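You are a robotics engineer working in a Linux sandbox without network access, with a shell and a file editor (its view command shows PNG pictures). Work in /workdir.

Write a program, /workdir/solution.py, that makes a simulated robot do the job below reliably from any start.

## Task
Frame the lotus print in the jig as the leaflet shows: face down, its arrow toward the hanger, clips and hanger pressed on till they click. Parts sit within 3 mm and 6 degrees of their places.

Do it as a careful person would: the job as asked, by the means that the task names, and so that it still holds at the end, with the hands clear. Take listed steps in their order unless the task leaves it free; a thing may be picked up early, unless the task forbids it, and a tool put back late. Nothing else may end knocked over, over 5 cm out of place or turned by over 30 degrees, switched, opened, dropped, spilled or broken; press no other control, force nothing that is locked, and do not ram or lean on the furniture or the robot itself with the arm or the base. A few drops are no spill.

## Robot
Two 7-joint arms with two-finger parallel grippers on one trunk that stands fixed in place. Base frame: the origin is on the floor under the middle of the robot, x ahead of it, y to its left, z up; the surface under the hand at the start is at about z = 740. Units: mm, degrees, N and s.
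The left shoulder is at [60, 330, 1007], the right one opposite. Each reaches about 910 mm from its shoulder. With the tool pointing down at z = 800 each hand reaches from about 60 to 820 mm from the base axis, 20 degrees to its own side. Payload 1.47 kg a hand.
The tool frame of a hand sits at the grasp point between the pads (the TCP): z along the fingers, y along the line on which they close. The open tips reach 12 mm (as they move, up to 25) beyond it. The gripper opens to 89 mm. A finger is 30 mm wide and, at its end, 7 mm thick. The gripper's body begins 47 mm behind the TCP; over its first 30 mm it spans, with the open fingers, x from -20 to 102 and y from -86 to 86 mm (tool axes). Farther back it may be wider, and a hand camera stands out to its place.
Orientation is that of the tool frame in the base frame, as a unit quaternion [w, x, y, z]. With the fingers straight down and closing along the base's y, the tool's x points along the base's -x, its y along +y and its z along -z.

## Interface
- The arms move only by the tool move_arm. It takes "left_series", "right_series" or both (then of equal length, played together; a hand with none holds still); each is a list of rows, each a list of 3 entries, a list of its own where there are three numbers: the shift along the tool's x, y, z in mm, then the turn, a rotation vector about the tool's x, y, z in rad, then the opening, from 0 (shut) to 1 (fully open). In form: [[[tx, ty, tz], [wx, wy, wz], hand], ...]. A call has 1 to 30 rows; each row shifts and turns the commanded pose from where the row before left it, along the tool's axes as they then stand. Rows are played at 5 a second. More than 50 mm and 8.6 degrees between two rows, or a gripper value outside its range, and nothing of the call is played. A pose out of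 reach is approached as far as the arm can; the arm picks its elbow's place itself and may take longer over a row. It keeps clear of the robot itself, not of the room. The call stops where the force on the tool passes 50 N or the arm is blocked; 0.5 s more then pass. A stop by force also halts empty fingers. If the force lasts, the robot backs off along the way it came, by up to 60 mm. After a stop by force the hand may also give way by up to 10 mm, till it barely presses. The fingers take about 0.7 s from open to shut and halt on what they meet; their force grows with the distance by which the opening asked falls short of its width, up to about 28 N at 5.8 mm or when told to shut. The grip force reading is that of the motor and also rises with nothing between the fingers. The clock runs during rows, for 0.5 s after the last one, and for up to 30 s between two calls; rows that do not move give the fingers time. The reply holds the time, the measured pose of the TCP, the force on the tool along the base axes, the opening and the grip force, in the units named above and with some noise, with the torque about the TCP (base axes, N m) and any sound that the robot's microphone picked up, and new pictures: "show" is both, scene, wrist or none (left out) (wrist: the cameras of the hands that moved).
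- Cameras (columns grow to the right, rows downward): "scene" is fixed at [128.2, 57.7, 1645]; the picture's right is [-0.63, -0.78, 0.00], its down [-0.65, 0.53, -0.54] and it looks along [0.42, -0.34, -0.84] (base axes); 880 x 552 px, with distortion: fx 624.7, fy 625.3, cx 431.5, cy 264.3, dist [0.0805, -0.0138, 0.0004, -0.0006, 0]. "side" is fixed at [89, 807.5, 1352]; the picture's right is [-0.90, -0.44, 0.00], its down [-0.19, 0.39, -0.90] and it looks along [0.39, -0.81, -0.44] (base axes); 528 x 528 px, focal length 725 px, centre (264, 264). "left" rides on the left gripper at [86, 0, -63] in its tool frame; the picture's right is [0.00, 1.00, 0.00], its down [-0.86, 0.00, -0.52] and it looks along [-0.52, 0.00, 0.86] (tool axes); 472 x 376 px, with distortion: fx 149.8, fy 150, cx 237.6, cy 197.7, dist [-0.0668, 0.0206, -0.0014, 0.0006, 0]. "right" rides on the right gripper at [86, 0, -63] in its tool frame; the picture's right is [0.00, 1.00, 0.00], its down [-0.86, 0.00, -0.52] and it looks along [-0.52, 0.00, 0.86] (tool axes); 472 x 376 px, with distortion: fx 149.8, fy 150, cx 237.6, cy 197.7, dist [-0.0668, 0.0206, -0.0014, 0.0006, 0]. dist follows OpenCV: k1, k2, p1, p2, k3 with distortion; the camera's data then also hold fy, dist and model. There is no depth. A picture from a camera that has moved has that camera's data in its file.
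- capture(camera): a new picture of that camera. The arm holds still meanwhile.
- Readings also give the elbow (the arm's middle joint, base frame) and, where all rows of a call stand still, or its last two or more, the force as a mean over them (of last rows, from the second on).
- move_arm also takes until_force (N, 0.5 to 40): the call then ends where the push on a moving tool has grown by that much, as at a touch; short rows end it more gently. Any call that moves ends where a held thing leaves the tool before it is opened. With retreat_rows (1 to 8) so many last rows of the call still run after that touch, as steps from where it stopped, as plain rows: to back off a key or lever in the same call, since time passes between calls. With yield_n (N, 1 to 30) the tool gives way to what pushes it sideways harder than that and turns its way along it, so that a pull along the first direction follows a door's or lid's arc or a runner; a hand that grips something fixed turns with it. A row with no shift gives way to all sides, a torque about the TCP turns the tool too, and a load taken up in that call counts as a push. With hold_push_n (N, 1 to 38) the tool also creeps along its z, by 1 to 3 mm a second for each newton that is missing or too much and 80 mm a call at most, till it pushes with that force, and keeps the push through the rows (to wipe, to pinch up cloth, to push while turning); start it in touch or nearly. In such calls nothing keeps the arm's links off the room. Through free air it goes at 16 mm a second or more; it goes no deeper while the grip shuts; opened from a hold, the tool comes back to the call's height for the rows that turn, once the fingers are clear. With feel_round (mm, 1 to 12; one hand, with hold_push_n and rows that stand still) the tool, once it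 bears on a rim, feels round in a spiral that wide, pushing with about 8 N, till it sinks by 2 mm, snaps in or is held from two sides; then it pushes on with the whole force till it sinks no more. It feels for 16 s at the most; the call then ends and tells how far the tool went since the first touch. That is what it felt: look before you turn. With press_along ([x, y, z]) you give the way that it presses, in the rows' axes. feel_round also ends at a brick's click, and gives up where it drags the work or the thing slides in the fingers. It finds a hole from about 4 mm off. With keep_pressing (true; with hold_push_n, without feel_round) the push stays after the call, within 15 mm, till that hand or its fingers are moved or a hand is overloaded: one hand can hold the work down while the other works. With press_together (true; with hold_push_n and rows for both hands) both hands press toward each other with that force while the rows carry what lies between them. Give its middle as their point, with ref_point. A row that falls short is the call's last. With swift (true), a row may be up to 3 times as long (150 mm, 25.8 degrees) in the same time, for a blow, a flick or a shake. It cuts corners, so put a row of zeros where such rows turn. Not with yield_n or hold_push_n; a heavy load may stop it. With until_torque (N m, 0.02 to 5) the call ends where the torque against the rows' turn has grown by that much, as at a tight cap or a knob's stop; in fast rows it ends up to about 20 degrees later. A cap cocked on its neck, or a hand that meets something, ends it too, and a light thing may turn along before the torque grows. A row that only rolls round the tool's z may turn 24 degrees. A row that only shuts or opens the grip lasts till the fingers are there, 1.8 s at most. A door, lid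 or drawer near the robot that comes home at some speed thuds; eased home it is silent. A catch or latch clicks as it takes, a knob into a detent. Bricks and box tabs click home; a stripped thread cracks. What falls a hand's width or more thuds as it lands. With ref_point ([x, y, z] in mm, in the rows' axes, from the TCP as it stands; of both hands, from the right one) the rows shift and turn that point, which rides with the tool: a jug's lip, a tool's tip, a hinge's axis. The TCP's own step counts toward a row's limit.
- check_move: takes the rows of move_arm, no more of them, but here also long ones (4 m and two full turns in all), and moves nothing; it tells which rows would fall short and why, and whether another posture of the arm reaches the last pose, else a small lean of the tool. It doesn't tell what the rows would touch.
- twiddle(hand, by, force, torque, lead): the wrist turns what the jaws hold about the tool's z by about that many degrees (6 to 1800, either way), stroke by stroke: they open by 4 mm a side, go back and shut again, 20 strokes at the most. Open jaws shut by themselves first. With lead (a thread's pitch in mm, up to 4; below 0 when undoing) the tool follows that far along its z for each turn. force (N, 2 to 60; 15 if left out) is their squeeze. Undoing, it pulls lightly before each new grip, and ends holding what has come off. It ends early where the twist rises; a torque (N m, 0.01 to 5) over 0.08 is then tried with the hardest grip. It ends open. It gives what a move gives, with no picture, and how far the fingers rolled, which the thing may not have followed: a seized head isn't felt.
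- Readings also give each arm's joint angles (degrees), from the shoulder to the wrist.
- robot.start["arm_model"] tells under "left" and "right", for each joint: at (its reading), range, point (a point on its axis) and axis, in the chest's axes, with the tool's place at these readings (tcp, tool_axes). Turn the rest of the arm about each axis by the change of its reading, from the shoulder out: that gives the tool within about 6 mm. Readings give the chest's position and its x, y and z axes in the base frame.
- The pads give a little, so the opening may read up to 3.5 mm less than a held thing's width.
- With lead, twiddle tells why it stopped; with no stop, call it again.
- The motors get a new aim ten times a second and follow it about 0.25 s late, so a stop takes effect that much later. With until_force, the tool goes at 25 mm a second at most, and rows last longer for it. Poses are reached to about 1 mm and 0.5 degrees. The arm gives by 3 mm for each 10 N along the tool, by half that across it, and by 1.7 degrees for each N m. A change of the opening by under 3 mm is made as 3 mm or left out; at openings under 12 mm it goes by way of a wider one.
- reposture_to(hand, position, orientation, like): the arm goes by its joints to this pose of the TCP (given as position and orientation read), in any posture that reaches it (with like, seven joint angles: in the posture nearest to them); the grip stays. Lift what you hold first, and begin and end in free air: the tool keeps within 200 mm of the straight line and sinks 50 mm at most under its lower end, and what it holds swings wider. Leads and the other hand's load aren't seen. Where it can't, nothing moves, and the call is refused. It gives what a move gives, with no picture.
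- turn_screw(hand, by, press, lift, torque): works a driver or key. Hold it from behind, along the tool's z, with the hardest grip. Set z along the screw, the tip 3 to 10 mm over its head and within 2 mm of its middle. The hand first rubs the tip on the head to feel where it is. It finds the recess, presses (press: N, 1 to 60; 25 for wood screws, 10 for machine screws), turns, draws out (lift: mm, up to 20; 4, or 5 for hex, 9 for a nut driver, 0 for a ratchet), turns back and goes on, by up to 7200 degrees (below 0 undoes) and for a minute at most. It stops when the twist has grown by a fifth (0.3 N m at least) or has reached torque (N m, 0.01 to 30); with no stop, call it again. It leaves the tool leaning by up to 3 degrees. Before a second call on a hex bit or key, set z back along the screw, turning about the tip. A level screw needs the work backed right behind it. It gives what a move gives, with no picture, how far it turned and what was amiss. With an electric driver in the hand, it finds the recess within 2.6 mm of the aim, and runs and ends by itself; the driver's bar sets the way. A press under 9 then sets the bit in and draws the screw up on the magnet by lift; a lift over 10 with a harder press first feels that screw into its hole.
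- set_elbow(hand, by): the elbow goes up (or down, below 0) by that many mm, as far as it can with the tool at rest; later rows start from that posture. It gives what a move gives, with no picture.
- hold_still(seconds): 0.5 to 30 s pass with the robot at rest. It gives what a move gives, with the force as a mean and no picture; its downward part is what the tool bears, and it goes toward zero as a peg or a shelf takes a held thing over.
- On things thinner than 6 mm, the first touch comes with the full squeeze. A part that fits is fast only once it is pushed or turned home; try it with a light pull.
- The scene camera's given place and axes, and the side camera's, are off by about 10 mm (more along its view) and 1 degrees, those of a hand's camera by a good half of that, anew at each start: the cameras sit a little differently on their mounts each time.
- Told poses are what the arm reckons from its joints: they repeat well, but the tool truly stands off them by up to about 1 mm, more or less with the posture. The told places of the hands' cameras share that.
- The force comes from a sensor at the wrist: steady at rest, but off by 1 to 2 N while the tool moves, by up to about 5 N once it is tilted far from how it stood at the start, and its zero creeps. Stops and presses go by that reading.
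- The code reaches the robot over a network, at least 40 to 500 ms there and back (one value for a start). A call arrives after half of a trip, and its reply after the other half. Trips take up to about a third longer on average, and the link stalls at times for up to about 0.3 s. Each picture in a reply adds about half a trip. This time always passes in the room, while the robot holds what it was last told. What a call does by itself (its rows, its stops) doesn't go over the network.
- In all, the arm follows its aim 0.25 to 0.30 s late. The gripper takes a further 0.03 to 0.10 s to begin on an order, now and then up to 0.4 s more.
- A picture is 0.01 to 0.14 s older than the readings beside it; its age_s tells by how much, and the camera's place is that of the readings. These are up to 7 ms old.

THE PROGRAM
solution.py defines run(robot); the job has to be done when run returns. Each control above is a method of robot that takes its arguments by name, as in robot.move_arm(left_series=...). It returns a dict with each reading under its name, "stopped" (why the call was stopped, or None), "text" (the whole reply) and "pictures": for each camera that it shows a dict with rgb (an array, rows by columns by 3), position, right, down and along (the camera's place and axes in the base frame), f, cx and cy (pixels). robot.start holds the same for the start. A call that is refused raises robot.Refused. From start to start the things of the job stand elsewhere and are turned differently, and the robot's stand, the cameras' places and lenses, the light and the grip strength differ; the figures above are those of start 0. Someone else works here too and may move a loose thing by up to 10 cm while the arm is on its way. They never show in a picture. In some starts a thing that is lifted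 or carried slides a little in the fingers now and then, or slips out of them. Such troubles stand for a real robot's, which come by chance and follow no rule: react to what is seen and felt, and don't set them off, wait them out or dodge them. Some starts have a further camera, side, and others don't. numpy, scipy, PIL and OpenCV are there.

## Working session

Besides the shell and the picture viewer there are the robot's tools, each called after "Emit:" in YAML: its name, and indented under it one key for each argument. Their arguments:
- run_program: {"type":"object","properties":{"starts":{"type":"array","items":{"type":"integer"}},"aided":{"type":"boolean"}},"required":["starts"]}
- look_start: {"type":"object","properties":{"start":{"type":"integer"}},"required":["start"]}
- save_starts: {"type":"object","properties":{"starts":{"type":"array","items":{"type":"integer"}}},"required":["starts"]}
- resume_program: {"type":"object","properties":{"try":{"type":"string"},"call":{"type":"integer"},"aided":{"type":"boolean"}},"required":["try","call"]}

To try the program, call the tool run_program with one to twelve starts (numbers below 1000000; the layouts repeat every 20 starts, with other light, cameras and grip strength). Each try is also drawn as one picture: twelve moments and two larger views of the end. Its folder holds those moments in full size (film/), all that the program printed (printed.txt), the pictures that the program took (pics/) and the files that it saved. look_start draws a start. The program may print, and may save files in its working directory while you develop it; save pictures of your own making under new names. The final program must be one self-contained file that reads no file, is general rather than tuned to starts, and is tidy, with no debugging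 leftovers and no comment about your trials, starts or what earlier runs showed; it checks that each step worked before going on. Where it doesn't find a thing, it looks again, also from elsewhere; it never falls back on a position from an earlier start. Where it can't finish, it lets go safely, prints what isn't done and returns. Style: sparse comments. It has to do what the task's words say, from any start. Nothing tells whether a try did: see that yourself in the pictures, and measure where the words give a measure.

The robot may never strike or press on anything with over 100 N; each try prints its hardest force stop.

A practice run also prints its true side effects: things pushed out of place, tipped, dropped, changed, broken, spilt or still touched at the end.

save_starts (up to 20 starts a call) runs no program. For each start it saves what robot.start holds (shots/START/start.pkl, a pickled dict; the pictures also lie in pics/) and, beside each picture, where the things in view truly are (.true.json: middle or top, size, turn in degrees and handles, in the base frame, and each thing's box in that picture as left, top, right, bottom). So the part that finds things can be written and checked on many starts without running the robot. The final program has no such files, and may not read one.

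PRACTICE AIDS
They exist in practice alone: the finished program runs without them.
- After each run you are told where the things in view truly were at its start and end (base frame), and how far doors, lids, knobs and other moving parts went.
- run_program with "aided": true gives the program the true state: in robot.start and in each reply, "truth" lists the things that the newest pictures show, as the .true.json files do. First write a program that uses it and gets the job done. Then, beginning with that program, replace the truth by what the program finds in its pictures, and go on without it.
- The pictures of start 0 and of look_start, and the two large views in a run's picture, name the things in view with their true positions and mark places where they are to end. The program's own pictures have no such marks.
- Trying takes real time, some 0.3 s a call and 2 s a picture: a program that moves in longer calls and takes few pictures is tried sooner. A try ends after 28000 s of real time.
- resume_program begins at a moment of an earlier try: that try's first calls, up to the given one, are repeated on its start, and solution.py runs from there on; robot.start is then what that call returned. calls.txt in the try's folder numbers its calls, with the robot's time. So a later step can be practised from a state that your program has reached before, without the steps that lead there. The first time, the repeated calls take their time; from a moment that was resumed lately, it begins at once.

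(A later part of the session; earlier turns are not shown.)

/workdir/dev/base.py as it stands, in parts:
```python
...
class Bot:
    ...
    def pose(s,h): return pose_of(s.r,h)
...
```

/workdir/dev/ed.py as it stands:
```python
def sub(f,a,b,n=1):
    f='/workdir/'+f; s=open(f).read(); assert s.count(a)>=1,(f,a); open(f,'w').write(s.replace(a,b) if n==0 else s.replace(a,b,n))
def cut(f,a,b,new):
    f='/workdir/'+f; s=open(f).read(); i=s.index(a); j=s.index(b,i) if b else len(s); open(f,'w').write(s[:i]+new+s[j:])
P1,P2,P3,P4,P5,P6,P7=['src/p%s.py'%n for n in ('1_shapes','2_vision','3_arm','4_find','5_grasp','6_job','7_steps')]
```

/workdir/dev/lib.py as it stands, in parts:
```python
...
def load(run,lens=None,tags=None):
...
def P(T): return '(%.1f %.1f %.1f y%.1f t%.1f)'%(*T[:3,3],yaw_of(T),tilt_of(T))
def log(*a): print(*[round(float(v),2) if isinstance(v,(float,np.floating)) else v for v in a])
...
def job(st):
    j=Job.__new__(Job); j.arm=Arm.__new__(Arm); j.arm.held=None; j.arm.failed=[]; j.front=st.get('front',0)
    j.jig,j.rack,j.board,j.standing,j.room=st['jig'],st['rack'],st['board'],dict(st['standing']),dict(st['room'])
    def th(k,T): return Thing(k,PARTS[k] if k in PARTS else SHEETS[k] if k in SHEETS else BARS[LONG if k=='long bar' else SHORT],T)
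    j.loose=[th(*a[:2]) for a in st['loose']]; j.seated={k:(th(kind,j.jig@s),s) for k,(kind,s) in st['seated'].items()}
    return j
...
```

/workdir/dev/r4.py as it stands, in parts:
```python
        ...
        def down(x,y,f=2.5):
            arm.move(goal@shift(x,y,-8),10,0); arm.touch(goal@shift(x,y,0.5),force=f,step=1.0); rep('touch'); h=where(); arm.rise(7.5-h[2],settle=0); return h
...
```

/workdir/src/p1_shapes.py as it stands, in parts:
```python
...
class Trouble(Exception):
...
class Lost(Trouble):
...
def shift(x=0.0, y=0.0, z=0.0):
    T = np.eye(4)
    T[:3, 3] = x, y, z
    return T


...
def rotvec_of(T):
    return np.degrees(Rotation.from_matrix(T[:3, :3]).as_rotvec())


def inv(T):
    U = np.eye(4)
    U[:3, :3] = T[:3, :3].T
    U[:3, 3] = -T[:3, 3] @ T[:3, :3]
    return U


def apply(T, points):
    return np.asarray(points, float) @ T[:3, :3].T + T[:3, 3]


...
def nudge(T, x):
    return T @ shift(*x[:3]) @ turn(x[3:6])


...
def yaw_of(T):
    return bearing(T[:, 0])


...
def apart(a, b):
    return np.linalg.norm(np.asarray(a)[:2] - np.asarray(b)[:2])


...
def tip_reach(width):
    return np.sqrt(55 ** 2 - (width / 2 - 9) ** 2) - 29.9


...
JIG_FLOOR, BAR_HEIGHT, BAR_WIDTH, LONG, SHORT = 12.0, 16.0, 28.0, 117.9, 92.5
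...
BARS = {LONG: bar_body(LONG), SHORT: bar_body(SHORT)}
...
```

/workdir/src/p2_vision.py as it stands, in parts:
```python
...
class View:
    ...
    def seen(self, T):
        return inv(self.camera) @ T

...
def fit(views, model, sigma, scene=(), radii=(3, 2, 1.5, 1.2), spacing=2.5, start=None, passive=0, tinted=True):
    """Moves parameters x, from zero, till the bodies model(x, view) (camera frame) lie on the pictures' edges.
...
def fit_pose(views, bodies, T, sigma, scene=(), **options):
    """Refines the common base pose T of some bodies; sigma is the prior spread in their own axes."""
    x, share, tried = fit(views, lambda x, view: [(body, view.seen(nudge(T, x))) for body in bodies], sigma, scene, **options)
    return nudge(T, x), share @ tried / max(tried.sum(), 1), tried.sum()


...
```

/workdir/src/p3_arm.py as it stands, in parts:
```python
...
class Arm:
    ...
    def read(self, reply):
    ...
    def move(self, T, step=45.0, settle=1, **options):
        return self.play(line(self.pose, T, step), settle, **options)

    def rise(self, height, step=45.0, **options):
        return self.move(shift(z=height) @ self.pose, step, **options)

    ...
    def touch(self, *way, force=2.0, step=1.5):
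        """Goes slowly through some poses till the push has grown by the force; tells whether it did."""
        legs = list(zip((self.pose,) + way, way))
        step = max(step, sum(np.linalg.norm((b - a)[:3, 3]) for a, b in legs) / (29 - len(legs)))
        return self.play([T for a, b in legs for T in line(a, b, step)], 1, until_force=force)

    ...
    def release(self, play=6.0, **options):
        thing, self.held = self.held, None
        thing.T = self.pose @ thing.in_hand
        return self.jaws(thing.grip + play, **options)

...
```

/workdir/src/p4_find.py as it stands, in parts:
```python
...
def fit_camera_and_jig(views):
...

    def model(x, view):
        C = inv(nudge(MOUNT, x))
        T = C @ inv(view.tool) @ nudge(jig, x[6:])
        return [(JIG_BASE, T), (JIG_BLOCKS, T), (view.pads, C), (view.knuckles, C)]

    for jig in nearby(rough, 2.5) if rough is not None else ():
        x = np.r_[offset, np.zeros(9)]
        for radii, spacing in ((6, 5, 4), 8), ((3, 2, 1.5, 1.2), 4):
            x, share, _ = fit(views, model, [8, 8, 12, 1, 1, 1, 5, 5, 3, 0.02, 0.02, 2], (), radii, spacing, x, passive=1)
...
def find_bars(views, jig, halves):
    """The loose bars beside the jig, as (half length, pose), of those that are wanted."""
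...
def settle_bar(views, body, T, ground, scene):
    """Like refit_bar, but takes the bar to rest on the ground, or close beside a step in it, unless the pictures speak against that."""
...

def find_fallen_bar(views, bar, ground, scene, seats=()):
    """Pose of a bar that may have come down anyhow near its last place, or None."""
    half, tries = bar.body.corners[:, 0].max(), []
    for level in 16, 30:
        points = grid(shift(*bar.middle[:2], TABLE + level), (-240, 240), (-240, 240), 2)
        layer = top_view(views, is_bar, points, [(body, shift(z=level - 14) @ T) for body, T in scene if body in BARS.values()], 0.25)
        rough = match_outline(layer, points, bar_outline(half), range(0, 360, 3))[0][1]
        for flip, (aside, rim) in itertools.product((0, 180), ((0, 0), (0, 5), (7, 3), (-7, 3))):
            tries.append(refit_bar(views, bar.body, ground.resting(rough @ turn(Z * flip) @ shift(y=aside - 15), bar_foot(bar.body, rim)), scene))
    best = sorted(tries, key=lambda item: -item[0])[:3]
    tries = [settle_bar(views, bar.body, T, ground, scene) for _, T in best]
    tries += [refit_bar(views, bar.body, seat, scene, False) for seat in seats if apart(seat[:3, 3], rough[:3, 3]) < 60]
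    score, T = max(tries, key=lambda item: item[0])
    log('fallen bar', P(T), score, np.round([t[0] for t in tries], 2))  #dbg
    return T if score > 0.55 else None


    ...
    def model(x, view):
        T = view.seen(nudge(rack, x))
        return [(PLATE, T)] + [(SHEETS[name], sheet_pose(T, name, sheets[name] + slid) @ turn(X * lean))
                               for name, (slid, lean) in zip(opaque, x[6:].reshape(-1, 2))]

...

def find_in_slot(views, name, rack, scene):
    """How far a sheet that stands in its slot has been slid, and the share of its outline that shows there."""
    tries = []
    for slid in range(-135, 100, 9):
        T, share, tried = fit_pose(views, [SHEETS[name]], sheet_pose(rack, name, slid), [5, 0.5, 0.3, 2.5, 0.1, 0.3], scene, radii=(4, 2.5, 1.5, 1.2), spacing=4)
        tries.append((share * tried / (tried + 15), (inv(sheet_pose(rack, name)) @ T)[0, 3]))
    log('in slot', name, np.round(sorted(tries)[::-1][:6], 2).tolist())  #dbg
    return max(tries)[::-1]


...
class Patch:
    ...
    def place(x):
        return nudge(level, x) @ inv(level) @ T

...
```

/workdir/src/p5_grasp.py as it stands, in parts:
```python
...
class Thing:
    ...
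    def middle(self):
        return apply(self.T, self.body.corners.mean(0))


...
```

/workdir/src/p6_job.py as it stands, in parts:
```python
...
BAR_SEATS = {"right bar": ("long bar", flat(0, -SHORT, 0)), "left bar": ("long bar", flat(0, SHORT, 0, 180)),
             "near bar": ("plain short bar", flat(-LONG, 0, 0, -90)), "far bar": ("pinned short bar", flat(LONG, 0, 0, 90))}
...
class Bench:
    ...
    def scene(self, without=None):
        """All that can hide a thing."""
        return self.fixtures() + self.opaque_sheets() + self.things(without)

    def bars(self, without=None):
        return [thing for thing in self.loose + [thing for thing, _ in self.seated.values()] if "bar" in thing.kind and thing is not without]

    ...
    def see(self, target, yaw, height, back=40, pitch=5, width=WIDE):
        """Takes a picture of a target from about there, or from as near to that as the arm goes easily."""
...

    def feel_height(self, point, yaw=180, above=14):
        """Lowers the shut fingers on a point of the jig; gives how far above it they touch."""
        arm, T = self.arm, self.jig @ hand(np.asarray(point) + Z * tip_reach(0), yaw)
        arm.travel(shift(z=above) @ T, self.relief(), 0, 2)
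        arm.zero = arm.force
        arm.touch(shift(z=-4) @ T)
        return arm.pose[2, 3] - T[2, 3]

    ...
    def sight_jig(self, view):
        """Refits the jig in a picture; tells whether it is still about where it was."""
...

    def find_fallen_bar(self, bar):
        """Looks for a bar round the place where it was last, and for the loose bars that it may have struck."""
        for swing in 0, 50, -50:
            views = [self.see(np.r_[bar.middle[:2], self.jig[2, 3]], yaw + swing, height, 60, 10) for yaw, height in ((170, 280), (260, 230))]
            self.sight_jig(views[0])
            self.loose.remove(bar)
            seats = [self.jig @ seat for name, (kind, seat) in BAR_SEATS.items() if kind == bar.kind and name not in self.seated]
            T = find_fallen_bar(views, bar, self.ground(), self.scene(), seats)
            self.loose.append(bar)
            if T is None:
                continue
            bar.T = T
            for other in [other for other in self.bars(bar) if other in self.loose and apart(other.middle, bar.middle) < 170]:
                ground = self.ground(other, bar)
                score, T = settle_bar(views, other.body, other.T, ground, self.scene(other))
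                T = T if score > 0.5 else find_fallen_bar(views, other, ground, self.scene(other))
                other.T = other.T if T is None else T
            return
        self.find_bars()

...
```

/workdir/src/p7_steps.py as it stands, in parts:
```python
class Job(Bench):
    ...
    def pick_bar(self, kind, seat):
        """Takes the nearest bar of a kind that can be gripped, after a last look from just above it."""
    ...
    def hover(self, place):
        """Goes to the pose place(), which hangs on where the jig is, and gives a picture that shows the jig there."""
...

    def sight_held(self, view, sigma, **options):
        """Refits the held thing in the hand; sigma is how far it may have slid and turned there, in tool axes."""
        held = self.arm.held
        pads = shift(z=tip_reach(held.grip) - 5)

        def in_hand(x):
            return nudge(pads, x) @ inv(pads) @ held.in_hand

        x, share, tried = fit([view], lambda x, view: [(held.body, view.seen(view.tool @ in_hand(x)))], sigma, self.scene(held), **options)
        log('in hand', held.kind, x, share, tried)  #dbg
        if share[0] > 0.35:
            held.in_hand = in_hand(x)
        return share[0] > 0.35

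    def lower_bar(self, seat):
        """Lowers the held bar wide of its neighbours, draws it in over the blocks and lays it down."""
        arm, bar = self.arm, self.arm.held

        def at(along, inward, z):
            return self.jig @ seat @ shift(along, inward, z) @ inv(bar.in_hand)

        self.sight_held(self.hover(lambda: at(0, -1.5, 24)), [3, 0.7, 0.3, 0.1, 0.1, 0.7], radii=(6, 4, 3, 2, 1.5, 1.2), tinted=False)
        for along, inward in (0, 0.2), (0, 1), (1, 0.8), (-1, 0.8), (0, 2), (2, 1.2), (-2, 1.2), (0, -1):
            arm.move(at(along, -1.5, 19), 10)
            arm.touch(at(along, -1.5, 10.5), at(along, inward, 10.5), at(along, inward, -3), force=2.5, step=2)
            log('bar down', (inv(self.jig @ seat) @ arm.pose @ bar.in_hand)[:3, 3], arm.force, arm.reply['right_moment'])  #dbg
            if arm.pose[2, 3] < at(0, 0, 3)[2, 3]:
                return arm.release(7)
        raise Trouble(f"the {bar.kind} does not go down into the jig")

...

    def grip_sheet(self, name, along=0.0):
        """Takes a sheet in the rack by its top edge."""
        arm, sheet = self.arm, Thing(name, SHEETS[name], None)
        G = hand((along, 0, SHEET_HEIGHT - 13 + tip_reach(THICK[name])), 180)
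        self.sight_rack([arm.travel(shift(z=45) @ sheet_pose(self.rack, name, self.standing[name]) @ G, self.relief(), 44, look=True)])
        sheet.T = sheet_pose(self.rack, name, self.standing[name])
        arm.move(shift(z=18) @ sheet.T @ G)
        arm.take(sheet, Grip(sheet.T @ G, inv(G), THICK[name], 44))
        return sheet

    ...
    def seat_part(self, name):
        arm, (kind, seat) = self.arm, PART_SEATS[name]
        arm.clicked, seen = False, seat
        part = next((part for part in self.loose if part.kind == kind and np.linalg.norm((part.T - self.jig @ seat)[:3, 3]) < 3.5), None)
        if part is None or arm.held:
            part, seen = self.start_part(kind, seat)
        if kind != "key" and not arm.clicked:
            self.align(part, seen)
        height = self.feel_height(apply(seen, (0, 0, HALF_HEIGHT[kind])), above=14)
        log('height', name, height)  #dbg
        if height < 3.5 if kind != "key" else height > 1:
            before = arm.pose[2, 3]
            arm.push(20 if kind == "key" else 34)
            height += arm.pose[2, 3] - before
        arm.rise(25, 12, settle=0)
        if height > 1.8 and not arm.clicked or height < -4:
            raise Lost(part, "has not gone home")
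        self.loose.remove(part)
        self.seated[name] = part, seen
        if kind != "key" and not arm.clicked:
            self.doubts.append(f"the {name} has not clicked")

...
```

View /workdir/v/a.png

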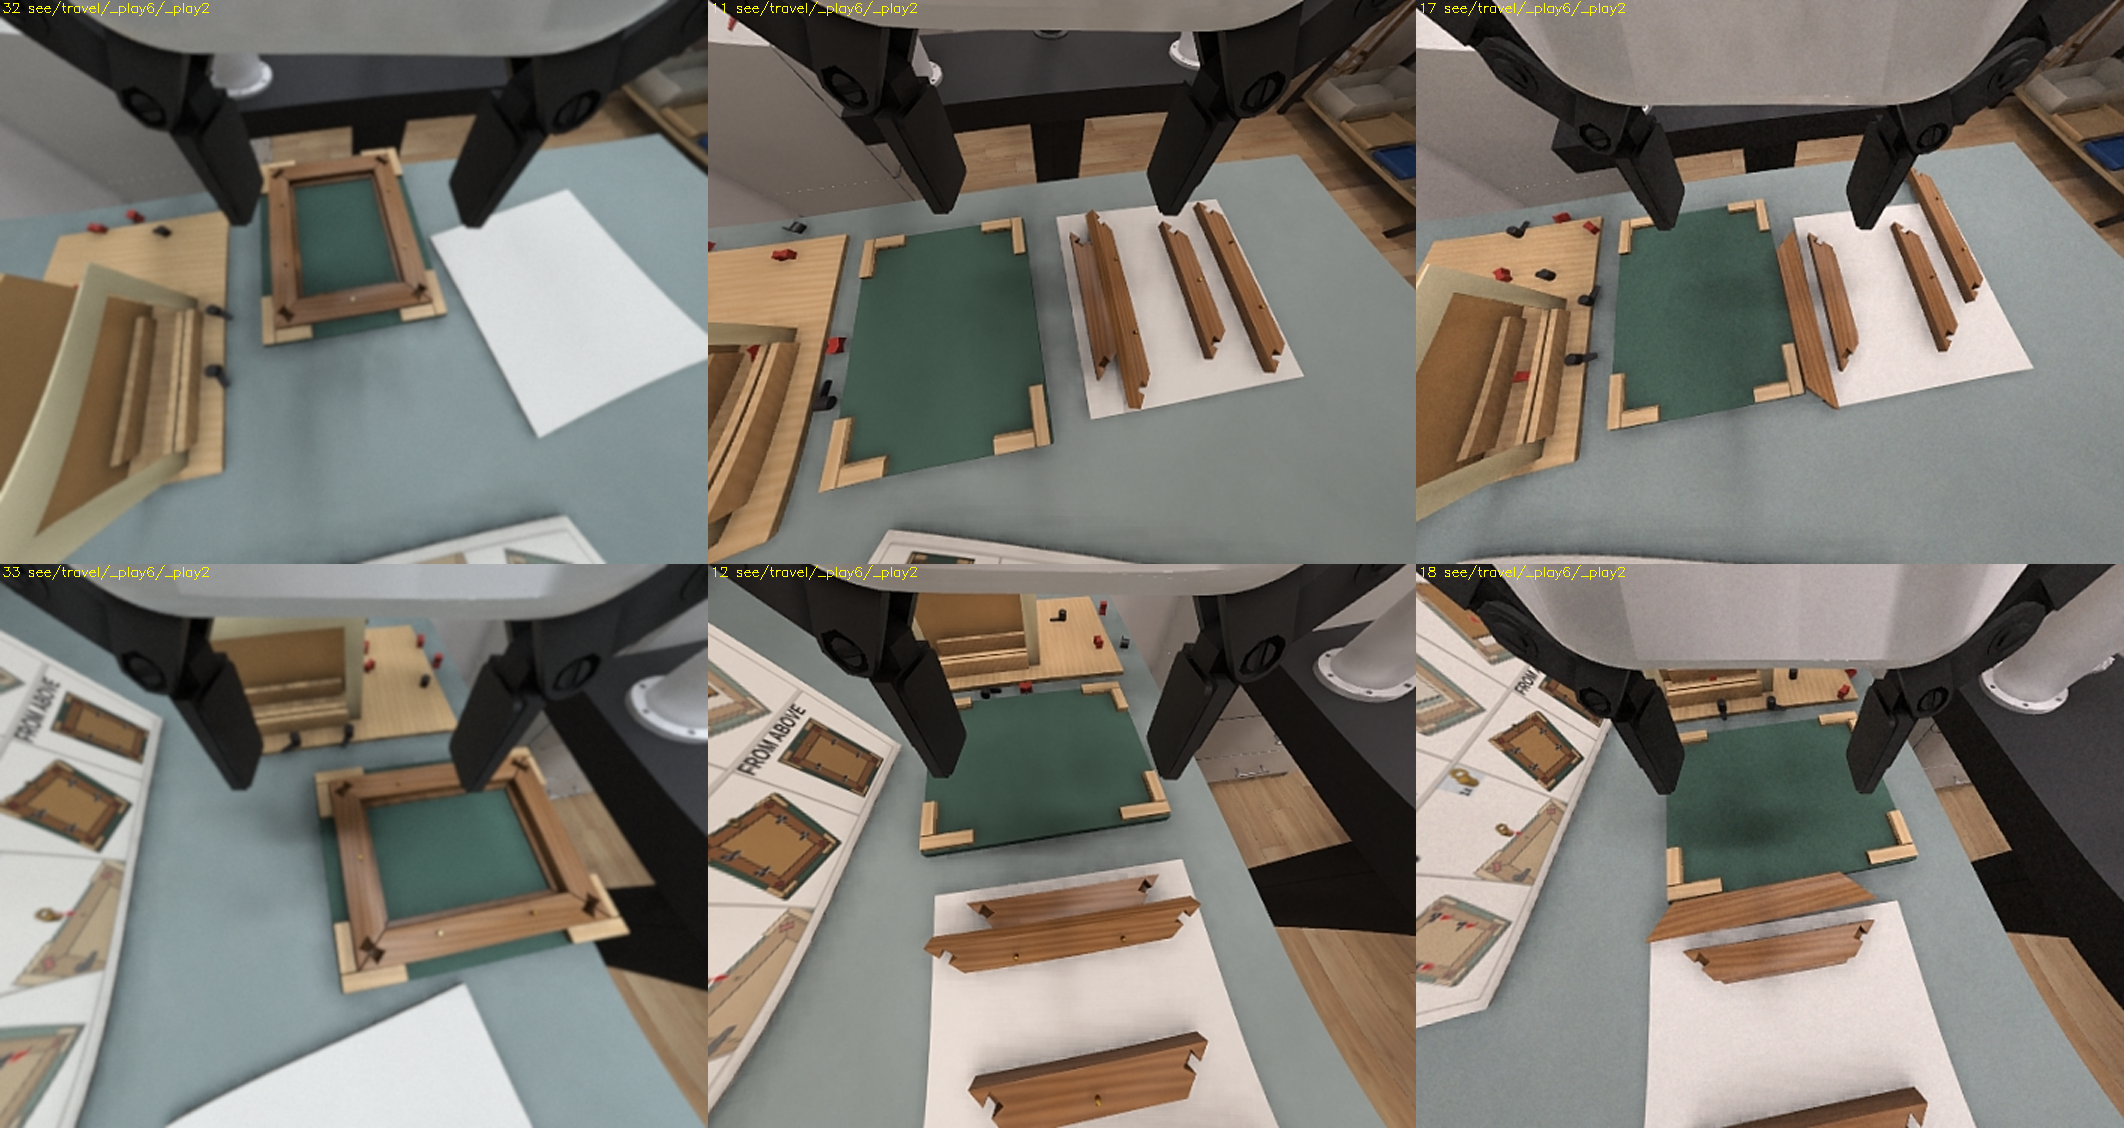

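```bash
cd /workdir/dev; cat > e1.py <<'E'
exec(open('ed.py').read())
sub(P4,'''def find_fallen_bar(views, bar, ground, scene, seats=()):
    """Pose of a bar that may have come down anyhow near its last place, or None."""''','''def fallen_bar_poses(views, bar, ground, scene, seats=()):
    """The likely (score, pose), best first, of a bar that may have come down anyhow near its last place."""''')
sub(P4,'''    score, T = max(tries, key=lambda item: item[0])
    log('fallen bar', P(T), score, np.round([t[0] for t in tries], 2))  #dbg
    return T if score > 0.55 else None
''','''    log('fallen bar', [(round(s, 2), P(T)) for s, T in tries])  #dbg
    return sorted((item for item in tries if item[0] > 0.55), key=lambda item: -item[0])
''')
cut(P6,'    def find_fallen_bar(self, bar):','    def find_in_slot(','''    def feel_bar(self, bar, poses):
        """Touches a bar's top, and takes of its likely poses the one that agrees best."""
        spot = (22, 12, BAR_HEIGHT)
        felt = apply(bar.T, spot)[2] + self.feel_height(apply(inv(self.jig) @ bar.T, spot), 90 + yaw_of(inv(self.jig) @ bar.T) % 180, 18, 16)
        self.arm.rise(30)
        _, T = max(poses, key=lambda item: item[0] - abs(apply(item[1], spot)[2] - felt) / 20)
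        log('felt bar', felt, P(T), felt - apply(T, spot)[2])  #dbg
        bar.T = shift(z=felt - apply(T, spot)[2]) @ T

    def find_fallen_bar(self, bar):
        """Looks for a bar round the place where it was last, and for the loose bars that it may have struck."""
        for swing in 0, 50, -50:
            views = [self.see(np.r_[bar.middle[:2], self.jig[2, 3]], yaw + swing, height, 60, 10) for yaw, height in ((170, 280), (260, 230))]
            self.sight_jig(views[0])
            seats = [self.jig @ seat for name, (kind, seat) in BAR_SEATS.items() if kind == bar.kind and name not in self.seated]
            self.loose.remove(bar)
            poses = fallen_bar_poses(views, bar, self.ground(), self.scene(), seats)
            self.loose.append(bar)
            if not poses:
                continue
            bar.T = poses[0][1]
            for other in [other for other in self.bars(bar) if other in self.loose and apart(other.middle, bar.middle) < 170]:
                ground = self.ground(other, bar)
                score, T = settle_bar(views, other.body, other.T, ground, self.scene(other))
                other.T = T if score > 0.5 else (fallen_bar_poses(views, other, ground, self.scene(other)) + [(0, other.T)])[0][1]
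            if apart(bar.middle, self.jig[:3, 3]) < 125:
                self.feel_bar(bar, poses)
            return
        self.find_bars()

''')
sub(P6,'def feel_height(self, point, yaw=180, above=14):','def feel_height(self, point, yaw=180, above=14, below=4):')
sub(P6,'arm.touch(shift(z=-4) @ T)','arm.touch(shift(z=-below) @ T)')
cut(P7,'    def sight_held(','    def grip_sheet(','''    def sight_held(self, view, *sigmas, **options):
        """Refits the held thing; a sigma is how far it may have slid and turned in tool axes, and later ones must fit clearly better."""
        held = self.arm.held
        pads = shift(z=tip_reach(held.grip) - 5)

        def in_hand(x):
            return nudge(pads, x) @ inv(pads) @ held.in_hand

        fits = [fit([view], lambda x, view: [(held.body, view.seen(view.tool @ in_hand(x)))], sigma, self.scene(held), **options) for sigma in sigmas]
        x, share, _ = fits[np.argmax([share[0] - 0.06 * i for i, (_, share, _) in enumerate(fits)])]
        log('in hand', held.kind, x, [f[1] for f in fits], _)  #dbg
        if share[0] > 0.35:
            held.in_hand = in_hand(x)
        return share[0] > 0.35

    def lower_bar(self, seat):
        """Lowers the held bar wide of its neighbours, draws it in over the blocks and lays it down."""
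        arm, bar = self.arm, self.arm.held

        def at(along, inward, z):
            return self.jig @ seat @ shift(along, inward, z) @ inv(bar.in_hand)

        for places in ((0, 0.2), (0, 1), (1, 0.8), (-1, 0.8)), ((0, 2), (2, 1.2), (-2, 1.2), (0, -1), (0, 0.2)):
            self.sight_held(self.hover(lambda: at(0, -1.5, 24)), [3, 0.7, 0.3, 0.1, 0.1, 0.7], [4, 0.7, 4, 0.3, 8, 0.4], [4, 1, 4, 5, 8, 0.4],
                            radii=(8, 6, 4, 3, 2, 1.5, 1.2), tinted=False)
            for along, inward in places:
                arm.move(at(along, -1.5, 19), 10)
                arm.touch(at(along, -1.5, 10.5), at(along, inward, 10.5), at(along, inward, -3), force=2.5, step=2)
                log('bar down', (inv(self.jig @ seat) @ arm.pose @ bar.in_hand)[:3, 3], arm.force, arm.reply['right_moment'])  #dbg
                if at(0, 0, 3)[2, 3] <= arm.pose[2, 3] < at(0, 0, 7)[2, 3]:
                    arm.touch(at(along, inward, -3), force=4, step=1)
                    log('bar pressed', (inv(self.jig @ seat) @ arm.pose @ bar.in_hand)[:3, 3], arm.force, arm.reply['right_moment'])  #dbg
                if arm.pose[2, 3] < at(0, 0, 3)[2, 3]:
                    return arm.release(7)
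        arm.release(7)
        raise Lost(bar, "does not go down into the jig")

    def lying_at(self, kind, seat):
        """The loose thing of a kind that lies at a seat already, or None."""
        return next((thing for thing in self.loose if thing.kind == kind and np.linalg.norm((thing.T - self.jig @ seat)[:3, 3]) < 3.5), None)

    def seat_bar(self, name):
        kind, seat = BAR_SEATS[name]
        for again in range(3):
            bar = self.lying_at(kind, seat)
            if again or self.arm.held or bar is None:
                bar = self.arm.held or self.pick_bar(kind, seat)
                self.lower_bar(seat)
            view = self.see(apply(bar.T, (0, 30, 0)), yaw_of(self.jig @ seat) + 90, 170, 0, 0)
            self.sight_jig(view)
            bar.T, share, _ = fit_pose([view], [bar.body], self.jig @ seat, [1, 2, 0.3, 0.2, 0.2, 1], self.scene(bar), tinted=False)
            miss = abs(apply(inv(self.jig @ seat) @ bar.T, bar.body.corners) - bar.body.corners)[:, 1].max()
            log('bar seated', name, (inv(self.jig @ seat) @ bar.T)[:3, 3], rotvec_of(inv(self.jig @ seat) @ bar.T), share, miss)  #dbg
            if share < 0.55:
                raise Lost(bar)
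            if miss < 2.5:
                self.loose.remove(bar)
                self.seated[name] = bar, inv(self.jig) @ bar.T
                return
        raise Trouble(f"the {name} does not sit right")

''')
sub(P7,'''        part = next((part for part in self.loose if part.kind == kind and np.linalg.norm((part.T - self.jig @ seat)[:3, 3]) < 3.5), None)
''','''        part = self.lying_at(kind, seat)
''')
E
python3 e1.py; cat > t73.py <<'E'
from lib import *
import lib
for run,ns in ('019_start45',(17,18)),('019_start51',(25,54)),('019_start57',(14,15,16)),('019_start48',(22,31,40)),('019_start41',(26,)):
    V=load(run)
    for n in ns:
        v=V[n]; st=v.state; j=job(st); kind,T,ih=st['held']; held=Thing(kind,BARS[LONG if kind=='long bar' else SHORT],T); held.in_hand=ih; held.grip=28
        j.loose=[t for t in j.loose if not np.allclose(t.T,T)]; j.arm.held=held; j.arm.pose=v.tool; j.loose.append(held)
        j.sight_held(v,[3, 0.7, 0.3, 0.1, 0.1, 0.7], [4, 0.7, 4, 0.3, 8, 0.4], [4, 1, 4, 5, 8, 0.4],radii=(8, 6, 4, 3, 2, 1.5, 1.2), tinted=False)
E
python3 t73.py; grep -n "find_fallen_bar" ../src/*.py; cat drop.py r8.py; cat ../build.py
```

```text
in hand long bar [-1.    0.73  0.27  0.01 -0.    0.39] [array([0.71]), array([0.74]), array([0.82])] [220.]
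in hand long bar [-0.67 -0.36  1.93 -0.08  0.8  -0.25] [array([0.63]), array([0.72]), array([0.74])] [238.]
in hand plain short bar [-0.22 -0.1   3.18 -0.08 -0.76 -0.05] [array([0.65]), array([0.89]), array([0.9])] [190.]
in hand pinned short bar [-1.47 -0.28  6.94 -0.01  0.34  0.22] [array([0.53]), array([0.83]), array([0.79])] [190.]
in hand long bar [-0.4   1.11 -1.09 -0.14  5.55 -1.14] [array([0.58]), array([0.76]), array([0.73])] [206.]
in hand long bar [ 1.08 -0.02  0.72 -8.34  5.4   0.33] [array([0.56]), array([0.58]), array([0.85])] [182.]
in hand long bar [ 1.22 -0.23 -0.03 -3.81  4.18  2.31] [array([0.44]), array([0.51]), array([0.72])] [191.]
in hand long bar [-1.01  0.08 -0.11 -0.01 -0.08 -0.34] [array([0.83]), array([0.81]), array([0.85])] [158.]
in hand long bar [ 0.05 -0.24 -0.15  0.   -0.04  0.22] [array([0.86]), array([0.87]), array([0.81])] [202.]
in hand pinned short bar [ 0.39 -0.17 -0.07  0.    0.01  0.05] [array([0.82]), array([0.84]), array([0.86])] [161.]
in hand plain short bar [-0.77  0.03 -1.41 -0.    0.75  0.34] [array([0.81]), array([0.89]), array([0.9])] [220.]
../src/p6_job.py:177:    def find_fallen_bar(self, bar):
../src/p7_steps.py:36:        self.find_fallen_bar(pushed)
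../src/p7_steps.py:613:                self.find_fallen_bar(thing)
DROPS={}
_play3=Arm.play
def _play4(self,poses,settle=0,look=False,**o):
    poses=list(poses); h=self.held; j=D.job
    if h and DROPS.get(h.kind) and h.kind not in j.standing and poses:
        ys=[(inv(j.rack)@T@h.in_hand)[1,3] for T in poses]
        k=next((i for i,y in enumerate(ys) if y>DROPS[h.kind][0]),None)
        if k is not None:
            DROPS[h.kind].pop(0); o.pop('until_force',None)
            rows=rows_for(self.pose,poses[:k+3]+poses[:k+3][-1:]*2,0.0)
            for r in rows[k:]: r[2]=(h.grip+9)/WIDE
            self.held=None; self.call('move_arm',right_series=rows[:30],**o); self.asked=0; _play3(self,[],1)
            h.T=self.pose@h.in_hand; log('DROPPED',h.kind,P(inv(j.rack)@h.T))
            raise Lost(h,'was dropped')
    return _play3(self,poses,settle,look,**o)
Arm.play=_play4
_fs=Bench.find_sheet
def _fs2(self,sheet):
    try: _fs(self,sheet)
    finally:
        if D.truth: log('TRUTH',truth(sheet.kind if sheet.kind!='pane' else 'pane'),'mine',sheet.middle)
Bench.find_sheet=_fs2
_run=run
def run(robot):
    rng=np.random.default_rng(int(sum(robot.start['right_position'])*10)+int(robot.start['pictures']['right']['rgb'].sum()))
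    for n in LAYERS: DROPS[n]=[float(rng.uniform(SLOTS[n]-3,215))] if rng.random()<0.55 else []
    log('DROPS',DROPS)
    _run(robot)
import sys,glob,re
mode=sys.argv[1] if len(sys.argv)>1 else 'dev'
src=''.join(open(f).read() for f in sorted(glob.glob('/workdir/src/p*.py')))
if mode=='final':
    src=''.join(l for l in src.splitlines(True) if not l.rstrip().endswith('#dbg')).rstrip()+'\n'
else:
    src+='\n'+open('/workdir/dev/dbg.py').read()
    for f in sys.argv[2:]: src+='\n'+open(f).read()
compile(src,'solution.py','exec'); open('/workdir/solution.py','w').write(src); print(mode,len(src.splitlines()),'lines')
```

```bash
cd /workdir/dev; cat > e1.py <<'E'
exec(open('ed.py').read())
sub(P7,'''        fits = [fit([view], lambda x, view: [(held.body, view.seen(view.tool @ in_hand(x)))], sigma, self.scene(held), **options) for sigma in sigmas]
        x, share, _ = fits[np.argmax([share[0] - 0.06 * i for i, (_, share, _) in enumerate(fits)])]
        log('in hand', held.kind, x, [f[1] for f in fits], _)  #dbg
''','''        def model(x, view):
            return [(held.body, view.seen(view.tool @ in_hand(x)))]

        fits = [(*fit([view], model, sigma, self.scene(held), start=[0, 0, 0, 0, pitch, 0], **options), rank)
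                for rank, sigma in enumerate(sigmas) for pitch in ((0, 8, -8) if rank else (0,))]
        x, share, _, _ = max(fits, key=lambda item: item[1][0] - 0.06 * item[3])
        log('in hand', held.kind, x, np.array([f[1][0] for f in fits]))  #dbg
''')
sub(P7,"radii=(8, 6, 4, 3, 2, 1.5, 1.2), tinted=False)","radii=(6, 4, 3, 2, 1.5, 1.2), tinted=False)")
E
python3 e1.py; sed -i 's/radii=(8, 6/radii=(6/' t73.py; python3 t73.py; cd ..; grep -B3 "STOP.*\(50\|force on\)" runs/019_start42/moves.txt | grep -v ERR | cut -c1-260 | sed 's/J \[.*\] STOP/STOP/'
```

```text
in hand long bar [-1.    0.73  0.29  0.01  0.    0.39] [0.7  0.71 0.65 0.63 0.76 0.73 0.64]
in hand long bar [-0.54 -0.36  2.46  0.02  1.5  -0.22] [0.63 0.71 0.76 0.61 0.73 0.76 0.61]
in hand plain short bar [-0.22 -0.1   3.21 -0.07 -0.73 -0.05] [0.66 0.89 0.9  0.85 0.89 0.78 0.92]
in hand pinned short bar [-1.34 -0.29  7.04 -0.1   0.21  0.19] [0.54 0.82 0.82 0.81 0.82 0.8  0.81]
in hand long bar [-0.08 -0.09  1.58 -0.02  8.11 -0.07] [0.49 0.4  0.94 0.36 0.36 0.93 0.36]
in hand long bar [ 1.24 -0.67  2.16 -7.69  6.7   0.96] [0.56 0.63 0.78 0.56 0.62 0.94 0.58]
in hand long bar [ 1.23 -0.2  -0.15 -3.73  4.11  2.3 ] [0.47 0.54 0.48 0.49 0.71 0.49 0.63]
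in hand long bar [-1.01  0.08 -0.11 -0.01 -0.08 -0.34] [0.84 0.81 0.7  0.8  0.84 0.77 0.84]
in hand long bar [ 0.05 -0.24 -0.15  0.   -0.04  0.22] [0.86 0.87 0.79 0.79 0.9  0.86 0.85]
in hand pinned short bar [ 0.4  -0.18 -0.09  0.01  0.    0.06] [0.82 0.84 0.84 0.78 0.86 0.86 0.78]
in hand plain short bar [-0.77  0.03 -1.41  0.    0.75  0.34] [0.8  0.89 0.71 0.83 0.91 0.8  0.84]
8 set_elbow 0 {'hand': 'right', 'by': 250} t 21.5 [618.0, -331.4, 849.0] w 88.5 0.1 F [-0.5, -0.2, 0.6] M [0.05, -0.09, 0.01] J [-15  25  16 105  -9  51 -84] E [ 228 -359 1251]   2.3s
9 move_arm 9 {'swift': True} t 24.2 [607.1, -289.6, 790.4] w 0.0 21.7 F [0.0, -0.1, -0.1] M [0.02, 0.0, 0.01] J [  3  28   2 109  -1  42   4] E [ 246 -320 1239]   3.2s
10 move_arm 13 {'until_force': 2.0} t 27.3 [608.0, -289.2, 776.3] w 0.0 21.6 F [-0.2, 0.2, 0.5] M [0.0, 0.0, 0.01] STOP stopped in row 11 (right hand): the force on the tool changed by as much as was asked; th
--
21 move_arm 2 {} t 52.7 [602.8, -369.6, 802.5] w 28.0 27.4 F [0.0, -0.3, -0.5] M [0.05, 0.0, 0.0] J [-11  27   7 110  -5  43  -1] E [ 236 -357 1246]   2.9s
22 move_arm 14 {'until_force': 2.5} t 56.3 [603.5, -368.2, 784.1] w 28.0 27.7 F [-0.3, -0.2, 0.1] M [0.02, -0.05, 0.0] STOP stopped in row 13 (right hand): the force on the tool changed by as much as was asked
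--
37 move_arm 2 {} t 96.0 [626.5, -209.4, 801.2] w 28.0 27.8 F [0.0, 0.1, -0.5] M [-0.02, -0.01, 0.01] J [  7  32   5 101  -4  46  15] E [ 258 -299 1227]   2.7s
38 move_arm 14 {'until_force': 2.5} t 99.5 [626.7, -211.8, 783.0] w 28.0 27.9 F [-0.1, 0.2, 0.6] M [-0.05, -0.09, 0.0] STOP stopped in row 13 (right hand): the force on the tool changed by as much as was asked
--
50 move_arm 11 {'until_force': 4} t 130.1 [509.5, -295.7, 788.6] w 39.5 0.1 F [-0.5, 0.1, 0.2] M [-0.01, -0.07, 0.01] J [ 31  24 -28 118  15  55 -97] E [ 213 -268 1254]   2.8s
51 move_arm 2 {} t 131.6 [512.4, -296.2, 792.5] w 0.0 19.6 F [-1.0, 0.5, 1.6] M [-0.02, -0.02, 0.02] STOP stopped in row 1 (right hand): the force on the tool passed its limit at 50 N (the readings are from af
--
57 move_arm 11 {'until_force': 4} t 147.3 [515.1, -299.7, 793.7] w 39.5 0.0 F [-0.5, 0.0, 0.2] M [-0.01, -0.08, -0.01] J [  36   32  -39  110   27   68 -108] E [ 234 -245 1233]  {'stops so far': '1, the hardest at 50 N'} 4.0s
58 move_arm 2 {} t 148.8 [514.1, -299.8, 794.0] w 0.0 0.0 F [-1.0, 1.7, 2.6] M [-0.04, -0.08, 0.01] STOP stopped in row 2 (right hand): the force on the tool passed its limit at 50 N (the readings are f
```

```bash
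cd /workdir
ls runs/019_start57 runs/019_start57/film | head -40; python3 build.py dev
```

```text
runs/019_start57:
calls.txt
ckpt
film
film.png
log.txt
moves.txt
pics
printed.txt
solution.py
views

runs/019_start57/film:
00_0s.png
01_21s.png
02_39s.png
03_60s.png
04_82s.png
05_98s.png
06_117s.png
07_139s.png
08_166s.png
09_198s.png
10_236s.png
11_276s.png
dev 2394 lines
```

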